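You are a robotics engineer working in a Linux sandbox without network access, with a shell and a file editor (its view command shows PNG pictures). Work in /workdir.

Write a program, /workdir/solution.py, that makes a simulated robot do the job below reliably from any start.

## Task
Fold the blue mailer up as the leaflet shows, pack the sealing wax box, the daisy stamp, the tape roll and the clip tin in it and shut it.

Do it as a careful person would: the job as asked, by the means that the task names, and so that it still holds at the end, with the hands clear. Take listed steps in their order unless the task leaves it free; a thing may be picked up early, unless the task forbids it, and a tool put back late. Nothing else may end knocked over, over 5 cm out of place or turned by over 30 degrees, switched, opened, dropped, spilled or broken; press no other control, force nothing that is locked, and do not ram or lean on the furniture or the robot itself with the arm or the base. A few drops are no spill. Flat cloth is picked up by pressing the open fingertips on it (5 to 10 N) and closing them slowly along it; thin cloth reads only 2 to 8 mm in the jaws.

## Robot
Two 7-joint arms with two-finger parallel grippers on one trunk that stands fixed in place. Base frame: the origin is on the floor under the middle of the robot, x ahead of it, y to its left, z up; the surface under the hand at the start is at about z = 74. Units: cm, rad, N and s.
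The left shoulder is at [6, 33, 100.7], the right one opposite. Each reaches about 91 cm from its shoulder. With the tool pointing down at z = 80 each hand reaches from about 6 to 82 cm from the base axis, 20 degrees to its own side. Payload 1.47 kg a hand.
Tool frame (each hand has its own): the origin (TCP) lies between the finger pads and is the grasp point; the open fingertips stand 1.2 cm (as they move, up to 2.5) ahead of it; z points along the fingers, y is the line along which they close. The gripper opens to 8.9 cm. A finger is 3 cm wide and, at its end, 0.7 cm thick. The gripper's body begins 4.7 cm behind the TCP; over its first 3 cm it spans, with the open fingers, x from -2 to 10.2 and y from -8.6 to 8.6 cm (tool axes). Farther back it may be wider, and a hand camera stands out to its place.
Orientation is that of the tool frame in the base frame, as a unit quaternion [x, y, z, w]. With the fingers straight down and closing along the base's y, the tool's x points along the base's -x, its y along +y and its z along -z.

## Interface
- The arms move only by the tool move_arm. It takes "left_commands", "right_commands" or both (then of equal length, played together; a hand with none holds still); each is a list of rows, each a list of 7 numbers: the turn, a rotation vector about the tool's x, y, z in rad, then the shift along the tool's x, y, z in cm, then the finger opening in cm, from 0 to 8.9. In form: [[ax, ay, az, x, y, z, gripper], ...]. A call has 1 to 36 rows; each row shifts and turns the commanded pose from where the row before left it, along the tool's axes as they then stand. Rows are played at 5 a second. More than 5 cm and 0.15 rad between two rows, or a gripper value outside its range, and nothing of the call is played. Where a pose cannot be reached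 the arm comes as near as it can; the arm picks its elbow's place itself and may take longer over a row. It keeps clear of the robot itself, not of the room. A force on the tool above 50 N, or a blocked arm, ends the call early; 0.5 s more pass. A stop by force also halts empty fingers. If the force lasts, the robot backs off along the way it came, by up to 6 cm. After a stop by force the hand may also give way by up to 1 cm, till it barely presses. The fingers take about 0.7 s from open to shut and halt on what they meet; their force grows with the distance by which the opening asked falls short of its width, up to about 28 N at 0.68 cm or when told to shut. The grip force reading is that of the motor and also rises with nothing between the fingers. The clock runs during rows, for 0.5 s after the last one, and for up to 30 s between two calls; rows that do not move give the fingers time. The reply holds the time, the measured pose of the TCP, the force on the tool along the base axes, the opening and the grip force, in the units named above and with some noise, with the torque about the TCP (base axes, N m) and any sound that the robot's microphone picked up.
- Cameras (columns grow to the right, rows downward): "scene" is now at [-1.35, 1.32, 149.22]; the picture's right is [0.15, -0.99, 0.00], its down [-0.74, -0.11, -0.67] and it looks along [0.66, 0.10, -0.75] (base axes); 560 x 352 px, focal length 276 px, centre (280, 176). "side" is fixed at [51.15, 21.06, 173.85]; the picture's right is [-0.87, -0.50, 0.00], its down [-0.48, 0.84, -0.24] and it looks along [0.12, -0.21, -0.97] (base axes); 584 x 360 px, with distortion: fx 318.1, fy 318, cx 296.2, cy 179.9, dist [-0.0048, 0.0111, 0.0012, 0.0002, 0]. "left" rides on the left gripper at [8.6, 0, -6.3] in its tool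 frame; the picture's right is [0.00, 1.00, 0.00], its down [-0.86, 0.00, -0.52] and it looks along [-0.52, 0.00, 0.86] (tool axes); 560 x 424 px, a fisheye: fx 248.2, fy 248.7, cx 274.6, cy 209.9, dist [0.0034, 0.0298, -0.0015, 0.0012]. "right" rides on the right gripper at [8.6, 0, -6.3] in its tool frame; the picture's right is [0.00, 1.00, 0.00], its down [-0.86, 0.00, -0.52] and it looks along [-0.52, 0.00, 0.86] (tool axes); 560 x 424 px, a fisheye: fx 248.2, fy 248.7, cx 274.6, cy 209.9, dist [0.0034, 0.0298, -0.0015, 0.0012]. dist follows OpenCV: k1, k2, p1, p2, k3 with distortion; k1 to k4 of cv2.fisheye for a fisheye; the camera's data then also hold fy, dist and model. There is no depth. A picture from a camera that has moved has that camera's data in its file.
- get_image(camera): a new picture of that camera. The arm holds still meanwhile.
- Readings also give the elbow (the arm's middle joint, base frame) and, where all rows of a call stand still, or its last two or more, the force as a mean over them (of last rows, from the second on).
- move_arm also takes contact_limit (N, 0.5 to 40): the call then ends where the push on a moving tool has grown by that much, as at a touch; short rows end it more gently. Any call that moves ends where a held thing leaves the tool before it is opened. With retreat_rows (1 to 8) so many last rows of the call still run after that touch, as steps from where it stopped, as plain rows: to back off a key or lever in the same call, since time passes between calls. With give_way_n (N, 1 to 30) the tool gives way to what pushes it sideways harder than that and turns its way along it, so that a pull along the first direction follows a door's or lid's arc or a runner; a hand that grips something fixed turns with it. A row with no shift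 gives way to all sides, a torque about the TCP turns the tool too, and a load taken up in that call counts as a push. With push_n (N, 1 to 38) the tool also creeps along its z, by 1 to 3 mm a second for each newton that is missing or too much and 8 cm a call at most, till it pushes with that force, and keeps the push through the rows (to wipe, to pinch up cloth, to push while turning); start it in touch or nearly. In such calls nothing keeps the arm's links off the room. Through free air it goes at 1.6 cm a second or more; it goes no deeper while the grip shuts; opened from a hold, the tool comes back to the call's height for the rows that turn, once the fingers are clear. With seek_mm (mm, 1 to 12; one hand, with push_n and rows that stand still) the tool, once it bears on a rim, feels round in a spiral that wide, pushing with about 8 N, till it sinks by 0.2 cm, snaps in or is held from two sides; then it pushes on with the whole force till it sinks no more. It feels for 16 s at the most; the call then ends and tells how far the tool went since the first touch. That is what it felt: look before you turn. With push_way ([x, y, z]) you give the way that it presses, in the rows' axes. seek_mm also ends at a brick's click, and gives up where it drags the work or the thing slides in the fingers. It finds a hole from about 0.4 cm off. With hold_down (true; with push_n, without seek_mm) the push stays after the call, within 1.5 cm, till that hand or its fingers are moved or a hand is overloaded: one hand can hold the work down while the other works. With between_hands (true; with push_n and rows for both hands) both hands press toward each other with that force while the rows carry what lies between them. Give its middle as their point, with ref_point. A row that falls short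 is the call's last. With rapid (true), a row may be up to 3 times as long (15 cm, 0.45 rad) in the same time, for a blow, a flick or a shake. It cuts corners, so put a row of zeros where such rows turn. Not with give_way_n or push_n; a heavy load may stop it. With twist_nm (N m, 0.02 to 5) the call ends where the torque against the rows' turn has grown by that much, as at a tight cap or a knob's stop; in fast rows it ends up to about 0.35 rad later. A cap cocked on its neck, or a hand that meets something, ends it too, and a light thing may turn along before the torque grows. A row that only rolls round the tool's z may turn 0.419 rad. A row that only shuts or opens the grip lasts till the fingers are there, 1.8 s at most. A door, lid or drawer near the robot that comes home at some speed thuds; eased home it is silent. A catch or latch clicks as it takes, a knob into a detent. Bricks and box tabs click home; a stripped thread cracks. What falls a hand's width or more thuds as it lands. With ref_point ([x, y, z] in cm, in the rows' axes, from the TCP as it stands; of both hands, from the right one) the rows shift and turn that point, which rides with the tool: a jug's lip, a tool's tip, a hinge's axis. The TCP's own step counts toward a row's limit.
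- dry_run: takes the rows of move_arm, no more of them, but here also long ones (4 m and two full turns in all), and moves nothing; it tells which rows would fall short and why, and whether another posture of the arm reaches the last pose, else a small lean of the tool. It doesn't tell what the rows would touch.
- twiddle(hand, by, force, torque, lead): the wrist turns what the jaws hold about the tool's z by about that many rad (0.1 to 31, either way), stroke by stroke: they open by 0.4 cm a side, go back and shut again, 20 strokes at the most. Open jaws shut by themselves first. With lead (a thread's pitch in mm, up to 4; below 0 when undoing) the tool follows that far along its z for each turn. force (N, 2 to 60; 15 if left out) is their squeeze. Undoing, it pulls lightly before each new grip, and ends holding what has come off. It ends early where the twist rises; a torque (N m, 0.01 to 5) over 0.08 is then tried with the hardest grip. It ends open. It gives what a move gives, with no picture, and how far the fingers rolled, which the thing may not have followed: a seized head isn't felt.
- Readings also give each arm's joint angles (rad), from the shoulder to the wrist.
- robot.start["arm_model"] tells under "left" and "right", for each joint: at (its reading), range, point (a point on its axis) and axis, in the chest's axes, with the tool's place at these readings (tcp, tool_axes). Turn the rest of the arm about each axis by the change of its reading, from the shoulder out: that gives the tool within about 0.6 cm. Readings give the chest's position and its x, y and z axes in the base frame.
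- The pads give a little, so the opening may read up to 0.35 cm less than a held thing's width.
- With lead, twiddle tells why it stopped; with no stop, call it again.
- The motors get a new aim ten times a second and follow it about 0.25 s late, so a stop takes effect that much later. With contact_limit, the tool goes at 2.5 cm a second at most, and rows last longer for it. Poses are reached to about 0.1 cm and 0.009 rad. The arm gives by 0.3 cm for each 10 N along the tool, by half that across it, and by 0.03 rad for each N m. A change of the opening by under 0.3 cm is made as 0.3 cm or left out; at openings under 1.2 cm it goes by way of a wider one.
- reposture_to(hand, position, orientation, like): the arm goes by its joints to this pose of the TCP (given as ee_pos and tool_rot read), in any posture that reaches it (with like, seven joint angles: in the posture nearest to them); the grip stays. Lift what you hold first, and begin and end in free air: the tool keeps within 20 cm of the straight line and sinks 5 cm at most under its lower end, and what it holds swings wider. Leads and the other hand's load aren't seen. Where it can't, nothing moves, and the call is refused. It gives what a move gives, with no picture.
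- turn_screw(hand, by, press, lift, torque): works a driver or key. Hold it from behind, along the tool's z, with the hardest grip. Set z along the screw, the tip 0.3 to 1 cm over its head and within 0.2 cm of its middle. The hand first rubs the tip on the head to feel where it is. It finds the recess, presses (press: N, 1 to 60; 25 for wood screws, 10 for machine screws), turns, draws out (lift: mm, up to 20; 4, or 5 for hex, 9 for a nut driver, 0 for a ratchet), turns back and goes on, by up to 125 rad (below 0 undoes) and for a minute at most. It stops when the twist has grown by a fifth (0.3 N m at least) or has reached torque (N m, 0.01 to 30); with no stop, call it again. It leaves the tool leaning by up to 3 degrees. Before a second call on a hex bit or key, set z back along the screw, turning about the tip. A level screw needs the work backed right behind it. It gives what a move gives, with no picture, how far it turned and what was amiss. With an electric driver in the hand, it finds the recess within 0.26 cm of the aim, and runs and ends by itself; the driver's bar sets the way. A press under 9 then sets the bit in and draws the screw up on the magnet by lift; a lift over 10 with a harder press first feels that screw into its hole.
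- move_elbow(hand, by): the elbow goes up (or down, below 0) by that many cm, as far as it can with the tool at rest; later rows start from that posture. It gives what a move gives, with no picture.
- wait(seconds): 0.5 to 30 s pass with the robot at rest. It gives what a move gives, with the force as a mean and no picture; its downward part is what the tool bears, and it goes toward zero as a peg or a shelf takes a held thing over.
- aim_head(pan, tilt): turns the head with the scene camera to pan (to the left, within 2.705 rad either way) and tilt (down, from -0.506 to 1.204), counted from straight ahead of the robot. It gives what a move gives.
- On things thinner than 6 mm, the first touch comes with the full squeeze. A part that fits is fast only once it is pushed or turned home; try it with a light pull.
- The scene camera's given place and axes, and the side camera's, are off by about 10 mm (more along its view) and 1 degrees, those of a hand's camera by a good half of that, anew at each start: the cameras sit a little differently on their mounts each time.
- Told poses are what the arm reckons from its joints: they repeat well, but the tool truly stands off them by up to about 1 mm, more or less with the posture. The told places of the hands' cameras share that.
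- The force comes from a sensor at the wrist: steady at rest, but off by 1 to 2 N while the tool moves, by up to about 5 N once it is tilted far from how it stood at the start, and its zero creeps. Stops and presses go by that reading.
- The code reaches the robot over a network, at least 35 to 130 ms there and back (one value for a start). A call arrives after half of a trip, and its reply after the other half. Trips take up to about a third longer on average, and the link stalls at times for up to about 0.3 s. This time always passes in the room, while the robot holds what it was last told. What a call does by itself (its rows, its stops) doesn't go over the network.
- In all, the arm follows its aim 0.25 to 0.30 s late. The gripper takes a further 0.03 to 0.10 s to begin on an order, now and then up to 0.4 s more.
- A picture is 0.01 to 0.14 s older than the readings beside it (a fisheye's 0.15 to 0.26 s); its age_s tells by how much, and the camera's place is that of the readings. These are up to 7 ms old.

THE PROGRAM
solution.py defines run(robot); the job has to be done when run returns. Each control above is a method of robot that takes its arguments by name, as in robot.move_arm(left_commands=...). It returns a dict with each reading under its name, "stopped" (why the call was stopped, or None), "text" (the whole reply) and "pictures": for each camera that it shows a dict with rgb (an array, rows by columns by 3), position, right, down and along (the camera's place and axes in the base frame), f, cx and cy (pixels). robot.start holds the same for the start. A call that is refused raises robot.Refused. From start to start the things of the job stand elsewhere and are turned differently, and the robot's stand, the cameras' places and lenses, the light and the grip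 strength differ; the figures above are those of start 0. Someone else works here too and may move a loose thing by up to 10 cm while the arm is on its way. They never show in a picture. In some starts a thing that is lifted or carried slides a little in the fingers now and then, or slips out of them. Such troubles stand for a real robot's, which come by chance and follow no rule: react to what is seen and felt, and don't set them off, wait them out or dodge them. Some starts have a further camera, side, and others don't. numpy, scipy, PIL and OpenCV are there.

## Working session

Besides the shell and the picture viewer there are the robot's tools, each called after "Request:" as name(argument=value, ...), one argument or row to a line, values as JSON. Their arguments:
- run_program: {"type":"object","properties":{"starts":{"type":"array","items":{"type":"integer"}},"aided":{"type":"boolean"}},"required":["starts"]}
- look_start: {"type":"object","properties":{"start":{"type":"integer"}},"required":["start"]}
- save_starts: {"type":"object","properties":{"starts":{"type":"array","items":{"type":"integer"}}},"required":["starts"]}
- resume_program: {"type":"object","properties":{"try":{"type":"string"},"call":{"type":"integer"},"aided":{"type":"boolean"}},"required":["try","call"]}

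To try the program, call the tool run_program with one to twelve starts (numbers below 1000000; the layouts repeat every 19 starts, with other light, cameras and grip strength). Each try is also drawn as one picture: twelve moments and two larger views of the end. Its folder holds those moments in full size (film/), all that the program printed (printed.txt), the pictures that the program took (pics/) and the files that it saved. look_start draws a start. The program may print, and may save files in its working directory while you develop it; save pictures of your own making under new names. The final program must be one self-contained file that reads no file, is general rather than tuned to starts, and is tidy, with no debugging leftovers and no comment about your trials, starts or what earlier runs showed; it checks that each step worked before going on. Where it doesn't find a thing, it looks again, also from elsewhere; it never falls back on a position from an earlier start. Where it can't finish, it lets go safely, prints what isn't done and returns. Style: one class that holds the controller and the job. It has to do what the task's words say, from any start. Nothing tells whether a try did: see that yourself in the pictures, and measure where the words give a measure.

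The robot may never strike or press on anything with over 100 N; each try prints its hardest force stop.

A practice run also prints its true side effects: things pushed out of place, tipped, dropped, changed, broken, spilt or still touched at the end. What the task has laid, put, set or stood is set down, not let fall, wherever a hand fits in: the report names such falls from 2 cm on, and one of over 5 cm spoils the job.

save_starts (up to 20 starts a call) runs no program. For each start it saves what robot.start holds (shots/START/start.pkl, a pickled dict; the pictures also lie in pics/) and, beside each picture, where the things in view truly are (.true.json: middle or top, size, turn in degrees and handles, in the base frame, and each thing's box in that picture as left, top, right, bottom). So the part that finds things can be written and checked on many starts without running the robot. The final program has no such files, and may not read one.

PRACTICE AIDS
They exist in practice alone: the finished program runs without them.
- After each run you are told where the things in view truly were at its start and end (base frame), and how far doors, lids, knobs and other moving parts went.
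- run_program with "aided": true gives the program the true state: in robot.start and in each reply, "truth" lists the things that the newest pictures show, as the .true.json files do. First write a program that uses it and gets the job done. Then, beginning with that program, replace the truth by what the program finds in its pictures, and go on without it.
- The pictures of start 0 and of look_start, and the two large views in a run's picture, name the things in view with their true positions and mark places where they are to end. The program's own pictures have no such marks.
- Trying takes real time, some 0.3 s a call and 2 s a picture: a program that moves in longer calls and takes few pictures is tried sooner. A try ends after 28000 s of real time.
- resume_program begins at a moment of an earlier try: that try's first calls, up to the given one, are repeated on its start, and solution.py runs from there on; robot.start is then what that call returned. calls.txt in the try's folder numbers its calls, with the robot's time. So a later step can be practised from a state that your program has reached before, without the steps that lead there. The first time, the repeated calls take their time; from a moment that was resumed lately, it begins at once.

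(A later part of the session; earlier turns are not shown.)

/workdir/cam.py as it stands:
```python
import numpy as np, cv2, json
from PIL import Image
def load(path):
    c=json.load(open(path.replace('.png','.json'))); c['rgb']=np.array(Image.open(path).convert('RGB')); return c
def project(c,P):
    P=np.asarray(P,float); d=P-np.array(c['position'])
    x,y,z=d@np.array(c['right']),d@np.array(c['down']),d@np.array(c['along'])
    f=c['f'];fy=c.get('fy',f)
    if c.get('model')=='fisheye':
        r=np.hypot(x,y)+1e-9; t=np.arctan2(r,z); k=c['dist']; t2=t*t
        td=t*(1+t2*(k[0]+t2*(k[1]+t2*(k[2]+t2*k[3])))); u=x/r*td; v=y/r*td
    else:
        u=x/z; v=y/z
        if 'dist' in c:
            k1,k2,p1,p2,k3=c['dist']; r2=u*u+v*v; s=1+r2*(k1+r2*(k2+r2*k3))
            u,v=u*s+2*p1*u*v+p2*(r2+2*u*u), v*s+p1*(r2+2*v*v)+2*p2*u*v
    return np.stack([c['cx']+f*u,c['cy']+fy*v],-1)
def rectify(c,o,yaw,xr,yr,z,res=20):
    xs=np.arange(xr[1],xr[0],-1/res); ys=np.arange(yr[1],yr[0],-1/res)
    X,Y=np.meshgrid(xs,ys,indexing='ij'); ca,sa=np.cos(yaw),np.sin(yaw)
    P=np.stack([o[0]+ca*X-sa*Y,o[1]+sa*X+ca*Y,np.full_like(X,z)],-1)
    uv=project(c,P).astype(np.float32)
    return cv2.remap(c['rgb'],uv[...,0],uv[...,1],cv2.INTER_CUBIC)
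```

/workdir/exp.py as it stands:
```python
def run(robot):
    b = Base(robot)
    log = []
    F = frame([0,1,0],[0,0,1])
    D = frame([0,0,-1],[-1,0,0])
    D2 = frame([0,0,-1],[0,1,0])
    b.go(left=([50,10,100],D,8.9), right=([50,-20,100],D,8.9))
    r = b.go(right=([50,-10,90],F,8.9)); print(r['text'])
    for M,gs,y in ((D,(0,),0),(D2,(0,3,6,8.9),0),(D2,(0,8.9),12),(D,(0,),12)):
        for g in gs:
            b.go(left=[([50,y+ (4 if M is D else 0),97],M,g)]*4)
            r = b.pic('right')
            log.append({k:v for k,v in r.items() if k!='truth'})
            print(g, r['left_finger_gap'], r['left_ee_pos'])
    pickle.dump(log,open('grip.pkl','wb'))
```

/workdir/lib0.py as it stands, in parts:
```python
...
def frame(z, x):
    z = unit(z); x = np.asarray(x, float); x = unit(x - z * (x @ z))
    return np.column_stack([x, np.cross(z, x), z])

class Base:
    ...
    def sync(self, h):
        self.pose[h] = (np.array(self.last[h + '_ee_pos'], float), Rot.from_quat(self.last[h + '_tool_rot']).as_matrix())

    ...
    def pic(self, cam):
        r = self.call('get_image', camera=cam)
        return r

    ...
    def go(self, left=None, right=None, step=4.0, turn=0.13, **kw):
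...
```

Request:
run_program(
  starts=[0],
)

```text
start 0: the program crashed; ended at 7 s after 4 calls; force stops 0; side effects: none; picture: runs/003_start0/film.png
truly, at the start (base frame, cm): blue mailer middle [58.6, 23.9, 74.1], turned -88.0 degrees; sealing wax box middle [76.2, -18.1, 75.4], turned -88.0 degrees; blue mailer inside top [59.0, 23.9, 74.2], turned -88.0 degrees; daisy stamp middle [67.2, -8.5, 75.5], turned 179.0 degrees; tape roll middle [75.1, -7.7, 75.4], turned -174.0 degrees; clip tin middle [68.3, -19.5, 75.4], turned -159.0 degrees; blue mailer front wall middle [50.1, 23.5, 74.1], turned to 0.0 degrees (shut 90.0, open 0.0); blue mailer right front ear middle [50.8, 12.2, 74.1], turned to -0.0 degrees (shut 90.0, open 0.0); blue mailer left front ear middle [49.8, 34.8, 74.1], turned to -0.0 degrees (shut 90.0, open 0.0); blue mailer right outer wall middle [59.1, 11.9, 74.1], turned to -0.0 degrees (shut 90.0, open 0.0); blue mailer left outer wall middle [58.0, 35.8, 74.1], turned to -0.0 degrees (shut 90.0, open 0.0); blue mailer right wall top middle [59.2, 8.8, 74.1], turned to 0.0 degrees (shut 90.0, open 0.0); blue mailer back wall middle [67.0, 24.2, 74.1], turned to -0.0 degrees (shut 90.0, open 0.0); blue mailer left wall top middle [57.9, 38.9, 74.1], turned to 0.0 degrees (shut 90.0, open 0.0); gift tray middle [71.8, -14.1, 74.6], turned -174.0 degrees; blue mailer right inner wall middle [59.3, 5.8, 74.1], turned to 0.0 degrees (shut 90.0, open 0.0)
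truly, at the end (base frame, cm): blue mailer middle [58.6, 23.9, 74.1], turned -88.0 degrees; sealing wax box middle [76.2, -18.1, 75.4], turned -88.0 degrees; blue mailer inside top [59.0, 23.9, 74.2], turned -88.0 degrees; daisy stamp middle [67.2, -8.5, 75.5], turned 179.0 degrees; tape roll middle [75.1, -7.7, 75.4], turned -174.0 degrees; clip tin middle [68.3, -19.5, 75.4], turned -159.0 degrees; blue mailer right front ear middle [50.8, 12.2, 74.1], turned to -0.0 degrees (shut 90.0, open 0.0); blue mailer right inner wall middle [59.3, 5.8, 74.1], turned to 0.0 degrees (shut 90.0, open 0.0); blue mailer right wall top middle [59.2, 8.8, 74.1], turned to 0.0 degrees (shut 90.0, open 0.0); blue mailer right outer wall middle [59.1, 11.9, 74.1], turned to -0.0 degrees (shut 90.0, open 0.0); gift tray middle [71.8, -14.1, 74.6], turned -174.0 degrees; blue mailer front wall middle [50.1, 23.5, 74.1], turned to 0.0 degrees (shut 90.0, open 0.0); blue mailer right back ear middle [67.3, 12.9, 74.1], turned to 0.0 degrees (shut 90.0, open 0.0); blue mailer back wall middle [67.0, 24.2, 74.1], turned to -0.0 degrees (shut 90.0, open 0.0); blue mailer right lid wing middle [75.9, 14.2, 74.1], turned to 0.0 degrees (shut 90.0, open 0.0); blue mailer left front ear middle [49.8, 34.8, 74.1], turned to -0.0 degrees (shut 90.0, open 0.0)
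truly, parts that move: blue mailer front wall turns from 90 (shut) to 0 (open) degrees: 0 at the start, 0 to 0 on the way, 0 at the end; blue mailer right front ear turns from 90 (shut) to 0 (open) degrees: -0 at the start, -0 to -0 on the way, -0 at the end; blue mailer left front ear turns from 90 (shut) to 0 (open) degrees: -0 at the start, -0 to -0 on the way, -0 at the end; blue mailer right outer wall turns from 90 (shut) to 0 (open) degrees: -0 at the start, -0 to -0 on the way, -0 at the end; blue mailer left outer wall turns from 90 (shut) to 0 (open) degrees: -0 at the start, -0 to -0 on the way, -0 at the end; blue mailer right wall top turns from 90 (shut) to 0 (open) degrees: 0 at the start, 0 to 0 on the way, 0 at the end; blue mailer back wall turns from 90 (shut) to 0 (open) degrees: -0 at the start, -0 to -0 on the way, -0 at the end; blue mailer left wall top turns from 90 (shut) to 0 (open) degrees: 0 at the start, 0 to 0 on the way, 0 at the end
clock: 5.4
left_ee_pos: [49.96, 9.98, 99.98]
left_tool_rot: [0.0, 1.0, 0.0, 0.001]
left_wrist_force: [0.5, -0.2, 0.2]
left_moment: [0.03, 0.08, 0.0]
left_finger_gap: 8.87
left_gripper_force: 0.1
left_joint angles: [2.356, -0.293, -1.738, 1.857, -0.307, 1.248, -2.429]
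left_elbow: [16.2, 35.89, 128.51]
right_ee_pos: [50.05, -9.97, 90.02]
right_tool_rot: [0.501, 0.499, 0.501, -0.5]
right_wrist_force: [0.2, -3.0, -1.8]
right_moment: [0.28, -0.01, 0.03]
right_finger_gap: 8.87
right_gripper_force: 0.0
right_joint angles: [-1.248, 1.433, 1.325, 2.297, 0.384, 0.59, -2.087]
right_elbow: [20.11, -59.09, 103.5]
right joints allow a turn about the tool's z of: [5.585, -1.745]
chest position: [-0.01, 0.0, 100.71]
chest axes: [[1.0, 0.0, 0.0], [0.0, 1.0, 0.0], [0.0, 0.0, 1.0]]
head pan, tilt: [0.148, 0.843]
Traceback (most recent call last):
  File "solution.py", line 81, in run
    print(g, r['left_finger_gap'], r['left_ee_pos'])
             ~^^^^^^^^^^^^^^^^^^^
KeyError: 'left_finger_gap'
```

```bash
cd /workdir; sed -i "s/log.append({k:v for k,v in r.items() if k!='truth'})/log.append((b.last, r['pictures']['right']))/; s/print(g, r\['left_finger_gap'\], r\['left_ee_pos'\])//; s/; print(r\['text'\])//" exp.py
cat lib0.py exp.py > solution.py
```

```text
(no output)
```

Request:
run_program(
  starts=[0],
  aided=true,
)

```text
start 0: the program ran to its end; ended at 24 s after 18 calls; force stops 0; side effects: none; picture: runs/004_start0/film.png
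truly, at the start (base frame, cm): blue mailer middle [58.6, 23.9, 74.1], turned -88.0 degrees; sealing wax box middle [76.2, -18.1, 75.4], turned -88.0 degrees; blue mailer inside top [59.0, 23.9, 74.2], turned -88.0 degrees; daisy stamp middle [67.2, -8.5, 75.5], turned 179.0 degrees; tape roll middle [75.1, -7.7, 75.4], turned -174.0 degrees; clip tin middle [68.3, -19.5, 75.4], turned -159.0 degrees; blue mailer front wall middle [50.1, 23.5, 74.1], turned to 0.0 degrees (shut 90.0, open 0.0); blue mailer right front ear middle [50.8, 12.2, 74.1], turned to -0.0 degrees (shut 90.0, open 0.0); blue mailer left front ear middle [49.8, 34.8, 74.1], turned to -0.0 degrees (shut 90.0, open 0.0); blue mailer right outer wall middle [59.1, 11.9, 74.1], turned to -0.0 degrees (shut 90.0, open 0.0); blue mailer left outer wall middle [58.0, 35.8, 74.1], turned to -0.0 degrees (shut 90.0, open 0.0); blue mailer right wall top middle [59.2, 8.8, 74.1], turned to 0.0 degrees (shut 90.0, open 0.0); blue mailer back wall middle [67.0, 24.2, 74.1], turned to -0.0 degrees (shut 90.0, open 0.0); blue mailer left wall top middle [57.9, 38.9, 74.1], turned to 0.0 degrees (shut 90.0, open 0.0); gift tray middle [71.8, -14.1, 74.6], turned -174.0 degrees; blue mailer right inner wall middle [59.3, 5.8, 74.1], turned to 0.0 degrees (shut 90.0, open 0.0)
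truly, at the end (base frame, cm): blue mailer middle [58.6, 23.9, 74.1], turned -88.0 degrees; sealing wax box middle [76.2, -18.1, 75.4], turned -88.0 degrees; blue mailer inside top [59.0, 23.9, 74.2], turned -88.0 degrees; daisy stamp middle [67.2, -8.5, 75.5], turned 179.0 degrees; tape roll middle [75.1, -7.7, 75.4], turned -174.0 degrees; clip tin middle [68.3, -19.5, 75.4], turned -159.0 degrees; blue mailer right front ear middle [50.8, 12.2, 74.1], turned to -0.0 degrees (shut 90.0, open 0.0); blue mailer right inner wall middle [59.3, 5.8, 74.1], turned to 0.0 degrees (shut 90.0, open 0.0); blue mailer front wall middle [50.1, 23.5, 74.1], turned to 0.0 degrees (shut 90.0, open 0.0); blue mailer right wall top middle [59.2, 8.8, 74.1], turned to 0.0 degrees (shut 90.0, open 0.0); blue mailer right outer wall middle [59.1, 11.9, 74.1], turned to -0.0 degrees (shut 90.0, open 0.0); gift tray middle [71.8, -14.1, 74.6], turned -174.0 degrees; blue mailer left front ear middle [49.8, 34.8, 74.1], turned to -0.0 degrees (shut 90.0, open 0.0); blue mailer right back ear middle [67.3, 12.9, 74.1], turned to 0.0 degrees (shut 90.0, open 0.0); blue mailer back wall middle [67.0, 24.2, 74.1], turned to -0.0 degrees (shut 90.0, open 0.0); blue mailer left outer wall middle [58.0, 35.8, 74.1], turned to -0.0 degrees (shut 90.0, open 0.0)
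truly, parts that move: blue mailer front wall turns from 90 (shut) to 0 (open) degrees: 0 at the start, 0 to 0 on the way, 0 at the end; blue mailer right front ear turns from 90 (shut) to 0 (open) degrees: -0 at the start, -0 to -0 on the way, -0 at the end; blue mailer left front ear turns from 90 (shut) to 0 (open) degrees: -0 at the start, -0 to -0 on the way, -0 at the end; blue mailer right outer wall turns from 90 (shut) to 0 (open) degrees: -0 at the start, -0 to -0 on the way, -0 at the end; blue mailer left outer wall turns from 90 (shut) to 0 (open) degrees: -0 at the start, -0 to -0 on the way, -0 at the end; blue mailer right wall top turns from 90 (shut) to 0 (open) degrees: 0 at the start, 0 to 0 on the way, 0 at the end; blue mailer back wall turns from 90 (shut) to 0 (open) degrees: -0 at the start, -0 to -0 on the way, -0 at the end; blue mailer left wall top turns from 90 (shut) to 0 (open) degrees: 0 at the start, 0 to 0 on the way, 0 at the end
```

```bash
cd /workdir; cat > tmp/g.py <<'E'
import sys; sys.path.insert(0,'.')
from cam import *
import pickle
from scipy.spatial.transform import Rotation as Rot
log=pickle.load(open('runs/004_start0/grip.pkl','rb'))
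def view(i,plane,off,ar,zr,res):
    r,c=log[i]; p=np.array(r['left_ee_pos']); M=Rot.from_quat(r['left_tool_rot']).as_matrix()
    A,Z=np.meshgrid(np.arange(*ar,1/res),np.arange(*zr,1/res))
    P=np.stack([A,np.full_like(A,off),Z] if plane=='xz' else [np.full_like(A,off),A,Z],-1)@M.T+p
    uv=project(c,P).astype(np.float32); im=cv2.remap(c['rgb'],uv[...,0],uv[...,1],cv2.INTER_CUBIC)
    im=(255*(im/255)**0.55).astype(np.uint8).copy()
    for a in range(int(ar[0]),int(ar[1])+1):
        for z in range(int(zr[0]),int(zr[1])+1):
            cv2.circle(im,(int((a-ar[0])*res),int((z-zr[0])*res)),2 if a%5==0 and z%5==0 else 1,(255,0,0) if a==0 or z==0 else (0,255,0),-1)
    cv2.putText(im,f"{plane} gap {r['left_finger_gap']}",(3,14),0,0.5,(255,255,0))
    return im
if __name__=='__main__':
    a=np.hstack([view(i,'yz',-1.5,(-8,8),(-10,4),26) for i in (1,2,3,4)])
    b=np.hstack([view(5,'yz',0,(-13,13),(-26,4),16),view(6,'yz',0,(-13,13),(-26,4),16),view(7,'xz',0,(-13,13),(-26,4),16),view(0,'xz',0,(-13,13),(-26,4),16)])
    Image.fromarray(np.vstack([a,b])).save('tmp/a.png')
E
python3 tmp/g.py
```

```text
(no output)
```

View /workdir/tmp/a.png

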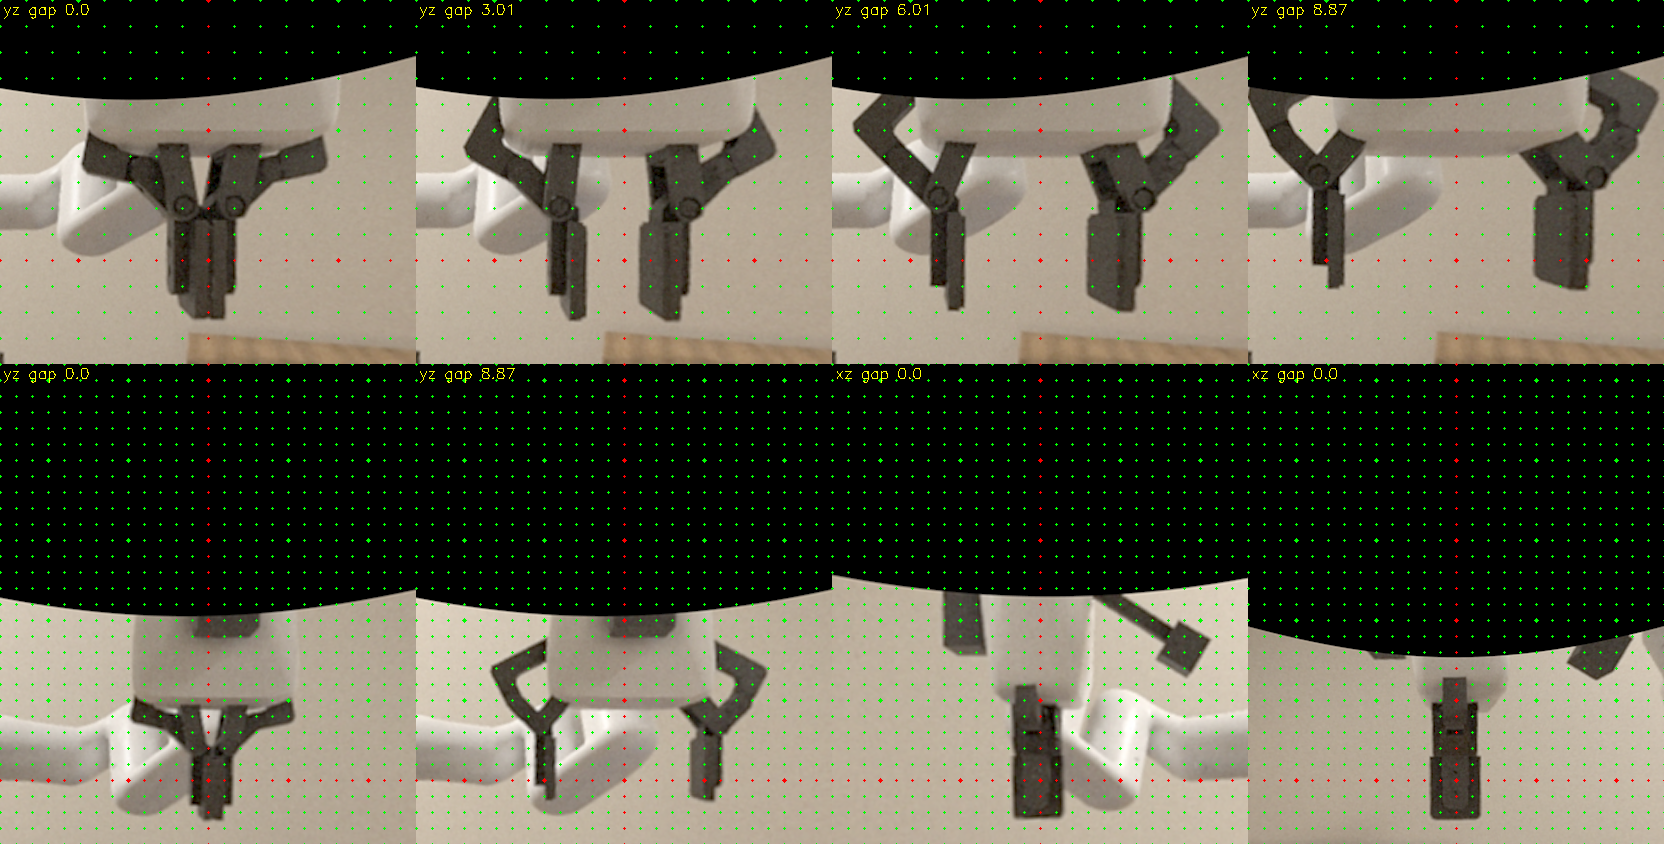

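```bash
cd /workdir; cat >> lib0.py <<'E'

def tipz(g):
    return 1.2 - 4.204 + np.sqrt(5.5 ** 2 - (3.5465 - (8.89 - g) / 2) ** 2)

def rz(a):
    return Rot.from_rotvec([0, 0, a]).as_matrix()
rad = np.radians

class Dev(Base):
    def setup(self):
        T = {t['name']: t for t in self.last['truth']}
        m = T['blue mailer']
        self.o = np.array([*m['centre'][:2], 74.0]); self.B = rz(rad(m['yaw'] + 90))

    def W(self, p, M, g, at=(0, 0, 0)):
        """Pose whose tip point `at` (tool axes, from the middle of the fingertips) is at p (blank frame)."""
        M = self.B @ M
        return (self.o + self.B @ np.asarray(p, float) - M @ (np.asarray(at, float) + [0, 0, tipz(g)]), M, g)

    def tip(self, h, at=(0, 0, 0)):
        M = Rot.from_quat(self.last[h + '_tool_rot']).as_matrix()
        p = np.array(self.last[h + '_ee_pos']) + M @ (np.asarray(at, float) + [0, 0, tipz(self.last[h + '_finger_gap'])])
        return self.B.T @ (p - self.o)

    def say(self, tag='', hands=(L, R), at=(0, 0, 0)):
        r = self.last
        s = ' '.join(f"{h[0].upper()} {self.tip(h, at)} F{self.B.T @ np.array(r[h + '_wrist_force'])}" for h in hands)
        ang = {t['name'][12:]: t['now'] for t in r.get('truth', []) if 'now' in t and abs(t['now']) > 0.9}
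        m = [t for t in r.get('truth', []) if t['name'] == 'blue mailer']
        ms = f"{self.B.T @ (np.array(m[0]['centre']) - self.o)} y{m[0]['yaw']} t{m[0]['tilt']}" if m else ''
        print(f"#{self.n} {tag}: {s} | {ms} {ang} {r['stopped'] or ''}")
E
cat > exp.py <<'E'
def run(robot):
    b = Dev(robot); b.setup()
    t = rad(40)
    H = frame([np.sin(t)*0.5, np.sin(t)*0.866, -np.cos(t)], [0, 0, 1])
    D = frame([0,0,-1],[-1,0,0])
    b.go(left=b.W([0,21.7,4],D,0), right=b.W([0,-3,10],H,4))
    b.go(right=b.W([0,-3,1.0],H,4,(-1.5,0,0))); b.say('above')
    b.go(right=b.W([0,-3,-0.5],H,4,(-1.5,0,0)), step=0.2, contact_limit=6); b.say('touch', at=(-1.5,0,0)); print(b.last['text'])
    b.go(left=b.W([0,22.0,0.6],D,0)); b.say()
    b.go(left=b.W([0,22.0,-0.5],D,0), step=0.1, contact_limit=2); b.say('table'); 
    b.sync(L); z=b.tip(L)[2]
    for dz in (0.02,0.04,0.06,0.08,0.1):
        b.go(left=[b.W([0,22.0,z+dz],D,0)]*3); b.say('up',(L,))
    b.pic('left')
    for y in np.arange(21.5,20.85,-0.1):
        b.go(left=[b.W([0,y,z+0.06],D,0)]*3); b.say('in')
    for dz in (0.3,0.6,1.0,1.5,2):
        b.go(left=[b.W([0,y-dz*dz/23,z+dz],D,0)]*3); b.say('lift')
    b.pic('left'); b.pic('scene')
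E
cat lib0.py exp.py > solution.py
```

```text
(no output)
```

Request:
run_program(
  starts=[0],
  aided=true,
)

```text
start 0: the program ran to its end; ended at 32 s after 25 calls; force stops 0; side effects: mailer is still touched; picture: runs/005_start0/film.png
truly, at the start (base frame, cm): blue mailer middle [58.6, 23.9, 74.1], turned -88.0 degrees; sealing wax box middle [76.2, -18.1, 75.4], turned -88.0 degrees; blue mailer inside top [59.0, 23.9, 74.2], turned -88.0 degrees; daisy stamp middle [67.2, -8.5, 75.5], turned 179.0 degrees; tape roll middle [75.1, -7.7, 75.4], turned -174.0 degrees; clip tin middle [68.3, -19.5, 75.4], turned -159.0 degrees; blue mailer front wall middle [50.1, 23.5, 74.1], turned to 0.0 degrees (shut 90.0, open 0.0); blue mailer right front ear middle [50.8, 12.2, 74.1], turned to -0.0 degrees (shut 90.0, open 0.0); blue mailer left front ear middle [49.8, 34.8, 74.1], turned to -0.0 degrees (shut 90.0, open 0.0); blue mailer right outer wall middle [59.1, 11.9, 74.1], turned to -0.0 degrees (shut 90.0, open 0.0); blue mailer left outer wall middle [58.0, 35.8, 74.1], turned to -0.0 degrees (shut 90.0, open 0.0); blue mailer right wall top middle [59.2, 8.8, 74.1], turned to 0.0 degrees (shut 90.0, open 0.0); blue mailer back wall middle [67.0, 24.2, 74.1], turned to -0.0 degrees (shut 90.0, open 0.0); blue mailer left wall top middle [57.9, 38.9, 74.1], turned to 0.0 degrees (shut 90.0, open 0.0); gift tray middle [71.8, -14.1, 74.6], turned -174.0 degrees; blue mailer right inner wall middle [59.3, 5.8, 74.1], turned to 0.0 degrees (shut 90.0, open 0.0)
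truly, at the end (base frame, cm): blue mailer middle [58.7, 23.6, 74.1], turned -87.0 degrees; sealing wax box middle [76.2, -18.1, 75.4], turned -88.0 degrees; blue mailer inside top [59.1, 23.6, 74.2], turned -87.0 degrees; daisy stamp middle [67.2, -8.5, 75.5], turned 179.0 degrees; tape roll middle [75.1, -7.7, 75.4], turned -174.0 degrees; clip tin middle [68.3, -19.5, 75.4], turned -159.0 degrees; blue mailer left inner wall middle [57.9, 41.6, 74.1], turned to -0.0 degrees (shut 90.0, open 0.0); blue mailer left wall top middle [58.0, 38.6, 74.1], turned to 0.0 degrees (shut 90.0, open 0.0); blue mailer front wall middle [50.3, 23.2, 74.1], turned to 0.0 degrees (shut 90.0, open 0.0); blue mailer right outer wall middle [59.2, 11.6, 74.1], turned to 0.0 degrees (shut 90.0, open 0.0); blue mailer back wall middle [67.1, 23.9, 74.1], turned to -0.0 degrees (shut 90.0, open 0.0); blue mailer left outer wall middle [58.1, 35.5, 74.1], turned to 0.0 degrees (shut 90.0, open 0.0); blue mailer right front ear middle [50.9, 11.9, 74.1], turned to 0.0 degrees (shut 90.0, open 0.0); blue mailer right back ear middle [67.5, 12.6, 74.1], turned to 0.0 degrees (shut 90.0, open 0.0); blue mailer right wall top middle [59.3, 8.5, 74.1], turned to -0.0 degrees (shut 90.0, open 0.0); blue mailer left back ear middle [66.5, 35.2, 74.1], turned to 0.0 degrees (shut 90.0, open 0.0)
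truly, parts that move: blue mailer front wall turns from 90 (shut) to 0 (open) degrees: 0 at the start, 0 to 0 on the way, 0 at the end; blue mailer right front ear turns from 90 (shut) to 0 (open) degrees: -0 at the start, -0 to -0 on the way, 0 at the end; blue mailer left front ear turns from 90 (shut) to 0 (open) degrees: -0 at the start, -0 to -0 on the way, -0 at the end; blue mailer right outer wall turns from 90 (shut) to 0 (open) degrees: -0 at the start, -0 to -0 on the way, 0 at the end; blue mailer left outer wall turns from 90 (shut) to 0 (open) degrees: -0 at the start, -0 to -0 on the way, 0 at the end; blue mailer right wall top turns from 90 (shut) to 0 (open) degrees: 0 at the start, 0 to 0 on the way, -0 at the end; blue mailer back wall turns from 90 (shut) to 0 (open) degrees: -0 at the start, -0 to -0 on the way, -0 at the end; blue mailer left wall top turns from 90 (shut) to 0 (open) degrees: 0 at the start, 0 to 0 on the way, 0 at the end
0.148, 0.843]
stopped in row 8 (right hand): the force on the tool changed by as much as was asked; the commanded pose now lies on the row's line, as far along as the tool got
#4 : L [-0.15 21.99  0.53] F[0.21 0.19 0.1 ] R [ 0.57 -1.93  1.16] F[ 1.16 -1.04 -0.6 ] | [0.  0.1 0.1] y-88.0 t0 {} 
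#5 table: L [-0.15 21.98  0.01] F[0.2  0.09 0.6 ] R [ 0.58 -1.93  1.17] F[ 1.07 -0.94 -0.8 ] | [0.  0.1 0.1] y-88.0 t0 {} stopped in row 8 (left hand): the force on the tool changed by as much as was asked; the commanded pose now lies on the row's line, as far along as the tool got
#6 up: L [ 0.02 22.07  0.04] F[ 0.1 -0.1  0.1] | [0.  0.1 0.1] y-88.0 t0 {} 
#7 up: L [ 0.02 22.07  0.04] F[ 0.2  -0.11  0.  ] | [0.  0.1 0.1] y-88.0 t0 {} 
#8 up: L [ 0.02 22.07  0.04] F[ 0.19 -0.21  0.  ] | [0.  0.1 0.1] y-88.0 t0 {} 
#9 up: L [ 0.02 22.07  0.14] F[ 0.29 -0.21 -0.1 ] | [0.  0.1 0.1] y-88.0 t0 {} 
#10 up: L [ 0.02 22.07  0.14] F[ 0.29 -0.21 -0.2 ] | [0.  0.1 0.1] y-88.0 t0 {} 
#12 in: L [ 0.09 21.54  0.06] F[ 0.1 -0.   0.2] R [ 0.59 -1.92  1.17] F[ 0.96 -1.13 -0.8 ] | [0.  0.1 0.1] y-88.0 t0 {} 
#13 in: L [ 0.07 21.46  0.13] F[0.  0.1 0.4] R [ 0.59 -1.93  1.17] F[ 0.96 -1.13 -0.8 ] | [0.  0.  0.1] y-88.0 t0 {} 
#14 in: L [ 0.12 21.37  0.14] F[0.21 0.39 1.  ] R [ 0.59 -1.93  1.17] F[ 1.06 -1.14 -1.  ] | [0.  0.  0.1] y-88.0 t0 {} 
#15 in: L [ 0.02 21.29  0.15] F[0.94 1.17 2.8 ] R [ 0.58 -1.93  1.17] F[ 0.96 -1.13 -1.  ] | [-0.  -0.1  0.1] y-88.0 t0 {} 
#16 in: L [ 0.02 21.24  0.14] F[-0.05  1.5   3.3 ] R [ 0.58 -1.93  1.17] F[ 1.06 -1.04 -1.  ] | [-0.  -0.1  0.1] y-87.0 t0 {} 
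#17 in: L [ 0.06 21.09  0.15] F[-0.25  1.51  3.6 ] R [ 0.58 -1.94  1.17] F[ 0.96 -1.13 -1.  ] | [ 0.09 -0.2   0.1 ] y-87.0 t0 {} 
#18 in: L [ 0.07 21.02  0.16] F[-0.24  1.61  3.4 ] R [ 0.58 -1.94  1.17] F[ 1.06 -1.04 -1.  ] | [ 0.09 -0.3   0.1 ] y-87.0 t0 {} 
#19 lift: L [ 0.03 20.91  0.32] F[0.1 0.1 0.5] R [ 0.59 -1.93  1.17] F[ 1.16 -1.04 -0.9 ] | [ 0.09 -0.3   0.1 ] y-87.0 t0 {} 
#20 lift: L [ 0.01 20.94  0.63] F[-0.11 -0.3   0.1 ] R [ 0.59 -1.93  1.17] F[ 1.06 -1.04 -1.1 ] | [ 0.09 -0.3   0.1 ] y-87.0 t0 {} 
#21 lift: L [ 0.01 20.93  1.06] F[-0.01 -0.2   0.2 ] R [ 0.59 -1.93  1.17] F[ 1.06 -1.14 -1.1 ] | [ 0.09 -0.3   0.1 ] y-87.0 t0 {} 
#22 lift: L [ 0.03 20.81  1.51] F[ 0.19 -0.21  0.2 ] R [ 0.59 -1.93  1.16] F[ 1.06 -1.14 -1.  ] | [ 0.09 -0.3   0.1 ] y-87.0 t0 {} 
#23 lift: L [ 0.03 20.81  2.05] F[ 0.39 -0.21  0.1 ] R [ 0.59 -1.93  1.17] F[ 0.96 -1.03 -1.  ] | [ 0.09 -0.3   0.1 ] y-87.0 t0 {}
```

```bash
cd /workdir; cat > exp.py <<'E'
def run(robot):
    b = Dev(robot); b.setup()
    t = rad(40)
    H = frame([np.sin(t)*0.5, np.sin(t)*0.866, -np.cos(t)], [0, 0, 1])
    D = frame([0,0,-1],[-1,0,0])
    b.go(left=b.W([0,22.5,4],D,0), right=b.W([0,-3,10],H,4))
    b.go(right=b.W([0,-3,1.0],H,4,(-1.5,0,0)))
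    b.go(right=[b.W([0,-3,-0.15],H,4,(-1.5,0,0))]*2, step=0.3); b.say('hold', at=(-1.5,0,0))
    b.pic('left')
    b.go(left=b.W([0,22.5,0.6],D,0))
    b.go(left=[b.W([0,22.5,-0.07],D,0)]*2,step=0.2); b.say('table')
    for y in np.arange(21.6,20.95,-0.1):
        b.go(left=[b.W([0,y,-0.07],D,0)]*3); b.say('in')
    for dz in (0.1,0.3,0.6,1.0,1.5,2):
        b.go(left=[b.W([0,y-dz*dz/23,dz],D,0)]*3); b.say('lift')
    b.pic('left'); b.pic('scene')
E
cat lib0.py exp.py > solution.py
```

```text
(no output)
```

Request:
run_program(
  starts=[0],
  aided=true,
)

```text
start 0: the program ran to its end; ended at 26 s after 21 calls; force stops 0; side effects: mailer is still touched; picture: runs/006_start0/film.png
truly, at the start (base frame, cm): blue mailer middle [58.6, 23.9, 74.1], turned -88.0 degrees; sealing wax box middle [76.2, -18.1, 75.4], turned -88.0 degrees; blue mailer inside top [59.0, 23.9, 74.2], turned -88.0 degrees; daisy stamp middle [67.2, -8.5, 75.5], turned 179.0 degrees; tape roll middle [75.1, -7.7, 75.4], turned -174.0 degrees; clip tin middle [68.3, -19.5, 75.4], turned -159.0 degrees; blue mailer front wall middle [50.1, 23.5, 74.1], turned to 0.0 degrees (shut 90.0, open 0.0); blue mailer right front ear middle [50.8, 12.2, 74.1], turned to -0.0 degrees (shut 90.0, open 0.0); blue mailer left front ear middle [49.8, 34.8, 74.1], turned to -0.0 degrees (shut 90.0, open 0.0); blue mailer right outer wall middle [59.1, 11.9, 74.1], turned to -0.0 degrees (shut 90.0, open 0.0); blue mailer left outer wall middle [58.0, 35.8, 74.1], turned to -0.0 degrees (shut 90.0, open 0.0); blue mailer right wall top middle [59.2, 8.8, 74.1], turned to 0.0 degrees (shut 90.0, open 0.0); blue mailer back wall middle [67.0, 24.2, 74.1], turned to -0.0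 degrees (shut 90.0, open 0.0); blue mailer left wall top middle [57.9, 38.9, 74.1], turned to 0.0 degrees (shut 90.0, open 0.0); gift tray middle [71.8, -14.1, 74.6], turned -174.0 degrees; blue mailer right inner wall middle [59.3, 5.8, 74.1], turned to 0.0 degrees (shut 90.0, open 0.0)
truly, at the end (base frame, cm): blue mailer middle [58.6, 23.9, 74.1], turned -88.0 degrees; sealing wax box middle [76.2, -18.1, 75.4], turned -88.0 degrees; blue mailer inside top [59.0, 23.9, 74.2], turned -88.0 degrees; daisy stamp middle [67.2, -8.5, 75.5], turned 179.0 degrees; tape roll middle [75.1, -7.7, 75.4], turned -174.0 degrees; clip tin middle [68.3, -19.5, 75.4], turned -159.0 degrees; blue mailer left inner wall middle [57.8, 41.9, 74.1], turned to 0.0 degrees (shut 90.0, open 0.0); blue mailer left wall top middle [57.9, 38.9, 74.1], turned to -0.0 degrees (shut 90.0, open 0.0); blue mailer right outer wall middle [59.1, 11.9, 74.1], turned to 0.0 degrees (shut 90.0, open 0.0); blue mailer front wall middle [50.2, 23.5, 74.1], turned to 0.0 degrees (shut 90.0, open 0.0); blue mailer back wall middle [67.0, 24.2, 74.1], turned to -0.0 degrees (shut 90.0, open 0.0); blue mailer left outer wall middle [58.1, 35.8, 74.1], turned to 0.0 degrees (shut 90.0, open 0.0); blue mailer right front ear middle [50.8, 12.2, 74.1], turned to 0.0 degrees (shut 90.0, open 0.0); blue mailer right back ear middle [67.3, 12.9, 74.1], turned to 0.0 degrees (shut 90.0, open 0.0); blue mailer right wall top middle [59.2, 8.9, 74.1], turned to -0.0 degrees (shut 90.0, open 0.0); blue mailer left back ear middle [66.4, 35.5, 74.1], turned to 0.0 degrees (shut 90.0, open 0.0)
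truly, parts that move: blue mailer front wall turns from 90 (shut) to 0 (open) degrees: 0 at the start, 0 to 0 on the way, 0 at the end; blue mailer right front ear turns from 90 (shut) to 0 (open) degrees: -0 at the start, -0 to -0 on the way, 0 at the end; blue mailer left front ear turns from 90 (shut) to 0 (open) degrees: -0 at the start, -0 to -0 on the way, -0 at the end; blue mailer right outer wall turns from 90 (shut) to 0 (open) degrees: -0 at the start, -0 to -0 on the way, 0 at the end; blue mailer left outer wall turns from 90 (shut) to 0 (open) degrees: -0 at the start, -0 to -0 on the way, 0 at the end; blue mailer right wall top turns from 90 (shut) to 0 (open) degrees: 0 at the start, 0 to 0 on the way, -0 at the end; blue mailer back wall turns from 90 (shut) to 0 (open) degrees: -0 at the start, -0 to -0 on the way, -0 at the end; blue mailer left wall top turns from 90 (shut) to 0 (open) degrees: 0 at the start, 0 to 0 on the way, -0 at the end
#3 hold: L [ 1.37 22.53  4.03] F[ 0.2  -0.11  0.5 ] R [ 0.2  -3.04  0.19] F[ 0.93 -1.93  2.1 ] | [0.  0.  0.1] y-88.0 t0 {} 
#6 table: L [-0.07 22.55  0.03] F[ 0.1 -0.   2.3] R [ 0.76 -2.04  1.16] F[ 1.14 -1.74  2.4 ] | [0.  0.  0.1] y-88.0 t0 {} 
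#7 in: L [-0.09 21.73  0.04] F[0.14 1.1  2.9 ] R [ 0.76 -2.04  1.16] F[ 1.13 -1.94  2.4 ] | [0.  0.  0.1] y-88.0 t0 {} 
#8 in: L [-0.06 21.59  0.01] F[-0.04  1.7   2.9 ] R [ 0.76 -2.04  1.16] F[ 1.04 -1.64  2.4 ] | [0.  0.  0.1] y-88.0 t0 {} 
#9 in: L [-0.06 21.53  0.03] F[0.06 1.7  3.  ] R [ 0.76 -2.04  1.16] F[ 1.04 -1.74  2.5 ] | [0.  0.  0.1] y-88.0 t0 {} 
#10 in: L [-0.08 21.39  0.06] F[1.16 1.66 3.  ] R [ 0.76 -2.04  1.16] F[ 1.04 -1.84  2.5 ] | [0.  0.  0.1] y-88.0 t0 {} 
#11 in: L [-0.08 21.36  0.1 ] F[-0.32  2.21  3.8 ] R [ 0.76 -2.04  1.16] F[ 1.14 -1.74  2.4 ] | [0.  0.  0.1] y-88.0 t0 {} 
#12 in: L [-0.03 21.32  0.13] F[-0.89  3.13  5.7 ] R [ 0.76 -2.04  1.16] F[ 1.35 -1.55  2.3 ] | [0.  0.  0.1] y-88.0 t0 {} 
#13 in: L [-0.04 21.23  0.16] F[0.51 3.08 5.1 ] R [ 0.76 -2.04  1.16] F[ 1.24 -1.74  2.3 ] | [0.  0.  0.1] y-88.0 t0 {} 
#14 lift: L [-0.09 21.08  0.19] F[0.34 1.09 2.6 ] R [ 0.76 -2.04  1.16] F[ 1.14 -1.74  2.3 ] | [0.  0.  0.1] y-88.0 t0 {} 
#15 lift: L [-0.11 21.08  0.28] F[ 0.29 -0.21  0.1 ] R [ 0.76 -2.04  1.16] F[ 1.03 -1.94  2.5 ] | [0.  0.  0.1] y-88.0 t0 {} 
#16 lift: L [-0.12 21.09  0.62] F[0.3  0.09 0.  ] R [ 0.76 -2.04  1.17] F[ 0.94 -1.83  2.3 ] | [0.  0.  0.1] y-88.0 t0 {} 
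#17 lift: L [-0.08 20.98  1.04] F[ 0.1 -0.   0.2] R [ 0.76 -2.04  1.17] F[ 0.94 -1.83  2.5 ] | [0.  0.  0.1] y-88.0 t0 {} 
#18 lift: L [-0.1  20.95  1.53] F[ 0.39 -0.31  0.3 ] R [ 0.76 -2.04  1.17] F[ 1.04 -1.84  2.5 ] | [0.  0.  0.1] y-88.0 t0 {} 
#19 lift: L [-0.07 20.84  2.03] F[ 0.1 -0.   0.2] R [ 0.76 -2.04  1.16] F[ 1.03 -1.94  2.4 ] | [0.  0.  0.1] y-88.0 t0 {}
```

```bash
cd /workdir; cat > exp.py <<'E'
def run(robot):
    b = Dev(robot); b.setup()
    D = frame([0,0,-1],[-1,0,0])
    t = rad(40)
    H = frame([np.sin(t)*0.5, np.sin(t)*0.866, -np.cos(t)], [0, 0, 1])
    b.go(left=b.W([0,27,6],D,0))
    for ax,angs in (('x',(0,10,20,30,45)),('y',(-10,-20,-35,-50))):
        for a in angs:
            M = D @ Rot.from_euler(ax,a,degrees=True).as_matrix()
            at = (0,0.55*np.sign(M[2,1])*-1,0) if ax=='x' else (-1.5*np.sign(M[2,0]),0,0)
            b.go(left=b.W([0,27,1.0],M,0,at))
            b.go(left=[b.W([0,27,-0.25],M,0,at)]*3,step=0.4)
            N=Rot.from_quat(b.last['left_tool_rot']).as_matrix()
            print(ax,a,'tip mid z',round(b.tip(L)[2],3),'row',N[2],'F',b.last['left_wrist_force'])
            b.go(left=b.W([0,27,1.0],M,0,at))
    b.go(left=b.W([0,27,4],D,0), right=b.W([0,-3,10],H,4))
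    b.go(right=b.W([0,-3,1.0],H,4,(-1.5,0,0)))
    b.go(right=[b.W([0,-3,-0.8],H,4,(-1.5,0,0))]*2, step=0.3); b.say('hold', at=(-1.5,0,0))
    b.pic('left')
    Rx=lambda a: Rot.from_euler('x',a,degrees=True).as_matrix()
    Ry=lambda a: Rot.from_euler('y',a,degrees=True).as_matrix()
    for name,M,g,at in (('inner',Rx(-4)@D,5,(0,2.5,0)),('side',rz(rad(-90))@D,0,(-1.5,0,0)),('lean20',Rx(20)@D,0,(0,-0.55,0)),('lean-15',Rx(-15)@D,0,(0,-0.55,0))):
        z0 = -0.07 + (0.28 if name=='lean-15' else 0.04 if name=='inner' else 0)
        b.go(left=[b.W([0,21.7,3],M,g,at),b.W([0,21.7,0.6],M,g,at)])
        b.go(left=[b.W([0,21.7,z0],M,g,at)]*2,step=0.2)
        for y in np.arange(21.1,20.25,-0.2):
            b.go(left=[b.W([0,y,z0],M,g,at)]*3); b.say(name,(L,),at)
        for dz in (0.3,0.7,1.5):
            b.go(left=[b.W([0,y-dz*dz/23,z0+dz],M,g,at)]*3); b.say('lift',(L,),at)
        b.go(left=b.W([0,22,3],M,g,at))
E
cat lib0.py exp.py > solution.py
```

```text
(no output)
```

Request:
run_program(
  starts=[0],
  aided=true,
)

```text
start 0: the program ran to its end; ended at 105 s after 76 calls; force stops 1, the hardest at 74 N; side effects: mailer is still touched; picture: runs/007_start0/film.png
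truly, at the start (base frame, cm): blue mailer middle [58.6, 23.9, 74.1], turned -88.0 degrees; sealing wax box middle [76.2, -18.1, 75.4], turned -88.0 degrees; blue mailer inside top [59.0, 23.9, 74.2], turned -88.0 degrees; daisy stamp middle [67.2, -8.5, 75.5], turned 179.0 degrees; tape roll middle [75.1, -7.7, 75.4], turned -174.0 degrees; clip tin middle [68.3, -19.5, 75.4], turned -159.0 degrees; blue mailer front wall middle [50.1, 23.5, 74.1], turned to 0.0 degrees (shut 90.0, open 0.0); blue mailer right front ear middle [50.8, 12.2, 74.1], turned to -0.0 degrees (shut 90.0, open 0.0); blue mailer left front ear middle [49.8, 34.8, 74.1], turned to -0.0 degrees (shut 90.0, open 0.0); blue mailer right outer wall middle [59.1, 11.9, 74.1], turned to -0.0 degrees (shut 90.0, open 0.0); blue mailer left outer wall middle [58.0, 35.8, 74.1], turned to -0.0 degrees (shut 90.0, open 0.0); blue mailer right wall top middle [59.2, 8.8, 74.1], turned to 0.0 degrees (shut 90.0, open 0.0); blue mailer back wall middle [67.0, 24.2, 74.1], turned to -0.0 degrees (shut 90.0, open 0.0); blue mailer left wall top middle [57.9, 38.9, 74.1], turned to 0.0 degrees (shut 90.0, open 0.0); gift tray middle [71.8, -14.1, 74.6], turned -174.0 degrees; blue mailer right inner wall middle [59.3, 5.8, 74.1], turned to 0.0 degrees (shut 90.0, open 0.0)
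truly, at the end (base frame, cm): blue mailer middle [58.9, 23.6, 74.1], turned -88.0 degrees; sealing wax box middle [76.2, -18.1, 75.4], turned -88.0 degrees; blue mailer inside top [59.3, 23.6, 74.2], turned -88.0 degrees; daisy stamp middle [67.2, -8.5, 75.5], turned 179.0 degrees; tape roll middle [75.1, -7.7, 75.4], turned -174.0 degrees; clip tin middle [68.3, -19.5, 75.4], turned -159.0 degrees; blue mailer left inner wall middle [58.3, 41.7, 74.1], turned to 0.1 degrees (shut 90.0, open 0.0); blue mailer left wall top middle [58.4, 38.6, 74.1], turned to -0.0 degrees (shut 90.0, open 0.0); blue mailer left outer wall middle [58.5, 35.6, 74.1], turned to 0.0 degrees (shut 90.0, open 0.0); blue mailer front wall middle [50.5, 23.4, 74.1], turned to 0.0 degrees (shut 90.0, open 0.0); blue mailer back wall middle [67.3, 23.9, 74.1], turned to -0.0 degrees (shut 90.0, open 0.0); blue mailer right outer wall middle [59.3, 11.7, 74.1], turned to 0.0 degrees (shut 90.0, open 0.0); blue mailer left front ear middle [50.2, 34.7, 74.1], turned to 0.0 degrees (shut 90.0, open 0.0); blue mailer left back ear middle [66.8, 35.2, 74.1], turned to 0.0 degrees (shut 90.0, open 0.0); blue mailer right front ear middle [51.0, 12.1, 74.1], turned to 0.0 degrees (shut 90.0, open 0.0); blue mailer right back ear middle [67.5, 12.6, 74.1], turned to 0.0 degrees (shut 90.0, open 0.0)
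truly, parts that move: blue mailer front wall turns from 90 (shut) to 0 (open) degrees: 0 at the start, 0 to 0 on the way, 0 at the end; blue mailer right front ear turns from 90 (shut) to 0 (open) degrees: -0 at the start, -0 to -0 on the way, 0 at the end; blue mailer left front ear turns from 90 (shut) to 0 (open) degrees: -0 at the start, -0 to -0 on the way, 0 at the end; blue mailer right outer wall turns from 90 (shut) to 0 (open) degrees: -0 at the start, -0 to -0 on the way, 0 at the end; blue mailer left outer wall turns from 90 (shut) to 0 (open) degrees: -0 at the start, -0 to -0 on the way, 0 at the end; blue mailer right wall top turns from 90 (shut) to 0 (open) degrees: 0 at the start, 0 to 0 on the way, -0 at the end; blue mailer back wall turns from 90 (shut) to 0 (open) degrees: -0 at the start, -0 to -0 on the way, -0 at the end; blue mailer left wall top turns from 90 (shut) to 0 (open) degrees: 0 at the start, -0.2 to 0.1 on the way, -0 at the end
0 t0 {} 
#39 inner: L [ 0.76 20.34  0.45] F[-9.05 10.12 29.3 ] | [ 0.19 -0.21  0.1 ] y-88.0 t0 {} 
#40 lift: L [ 0.8  20.2   0.48] F[-5.85 10.01 22.8 ] | [ 0.29 -0.21  0.1 ] y-88.0 t0 {} 
#41 lift: L [ 0.77 19.78  0.51] F[-1.32  8.15 15.6 ] | [ 0.29 -0.31  0.1 ] y-88.0 t0 {} 
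#42 lift: L [ 0.56 18.9   0.59] F[0.87 1.97 4.2 ] | [ 0.29 -0.31  0.1 ] y-88.0 t0 {} 
#46 side: L [ 1.82 18.09  1.02] F[-0.01 -0.3   0.3 ] | [ 0.29 -0.31  0.1 ] y-88.0 t0 {} 
#47 side: L [ 1.96 17.99  0.92] F[ 0.1 -0.1  0.3] | [ 0.29 -0.31  0.1 ] y-88.0 t0 {} 
#48 side: L [ 2.06 17.86  0.89] F[-0.11 -0.2   0.3 ] | [ 0.29 -0.31  0.1 ] y-88.0 t0 {} 
#49 side: L [ 2.22 17.73  0.79] F[ 0.3  -0.11  0.2 ] | [ 0.29 -0.31  0.1 ] y-88.0 t0 {} 
#50 side: L [ 2.37 17.54  0.79] F[ 0.2  -0.11  0.3 ] | [ 0.29 -0.31  0.1 ] y-88.0 t0 {} 
#51 lift: L [ 2.36 17.45  1.03] F[-0.11 -0.2   0.2 ] | [ 0.29 -0.31  0.1 ] y-88.0 t0 {} 
#52 lift: L [ 2.4  17.2   1.36] F[ 0.09 -0.2   0.  ] | [ 0.29 -0.31  0.1 ] y-88.0 t0 {} 
#53 lift: L [ 2.41 16.77  2.07] F[-0.1 -0.1  0. ] | [ 0.29 -0.31  0.1 ] y-88.0 t0 {} 
#57 lean20: L [ 1.83 18.08  1.04] F[ 0.29 -0.41  0.5 ] | [ 0.29 -0.31  0.1 ] y-88.0 t0 {} 
#58 lean20: L [ 1.98 17.96  0.93] F[ 0.18 -0.51  0.5 ] | [ 0.29 -0.31  0.1 ] y-88.0 t0 {} 
#59 lean20: L [ 2.12 17.89  0.86] F[ 0.18 -0.71  0.4 ] | [ 0.29 -0.31  0.1 ] y-88.0 t0 {} 
#60 lean20: L [ 2.24 17.68  0.87] F[ 0.19 -0.31  0.7 ] | [ 0.29 -0.31  0.1 ] y-88.0 t0 {} 
#61 lean20: L [ 2.36 17.6   0.74] F[ 0.18 -0.51  0.4 ] | [ 0.29 -0.31  0.1 ] y-88.0 t0 {} 
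#62 lift: L [ 2.35 17.4   0.99] F[ 0.18 -0.61  0.2 ] | [ 0.29 -0.31  0.1 ] y-88.0 t0 {} 
#63 lift: L [ 2.39 17.2   1.33] F[ 0.29 -0.41  0.2 ] | [ 0.29 -0.31  0.1 ] y-88.0 t0 {} 
#64 lift: L [ 2.38 16.8   2.02] F[ 0.19 -0.41  0.2 ] | [ 0.29 -0.31  0.1 ] y-88.0 t0 {} 
#68 lean-15: L [ 1.81 17.94  1.28] F[0.  0.1 0.4] | [ 0.29 -0.31  0.1 ] y-88.0 t0 {} 
#69 lean-15: L [ 1.95 17.86  1.19] F[-0.1 -0.1  0.4] | [ 0.29 -0.31  0.1 ] y-88.0 t0 {} 
#70 lean-15: L [ 2.08 17.75  1.08] F[-0.1 -0.1  0.7] | [ 0.29 -0.31  0.1 ] y-88.0 t0 {} 
#71 lean-15: L [ 2.22 17.53  1.08] F[-0.1 -0.1  0.3] | [ 0.29 -0.31  0.1 ] y-88.0 t0 {} 
#72 lean-15: L [ 2.35 17.44  0.99] F[-0.01 -0.2   0.4 ] | [ 0.29 -0.31  0.1 ] y-88.0 t0 {} 
#73 lift: L [ 2.39 17.3   1.23] F[-0.21 -0.19  0.6 ] | [ 0.29 -0.31  0.1 ] y-88.0 t0 {} 
#74 lift: L [ 2.43 17.06  1.6 ] F[ 0.09 -0.3   0.5 ] | [ 0.29 -0.31  0.1 ] y-88.0 t0 {} 
#75 lift: L [ 2.42 16.64  2.24] F[-0.  -0.1  0.4] | [ 0.29 -0.31  0.1 ] y-88.0 t0 {}
```

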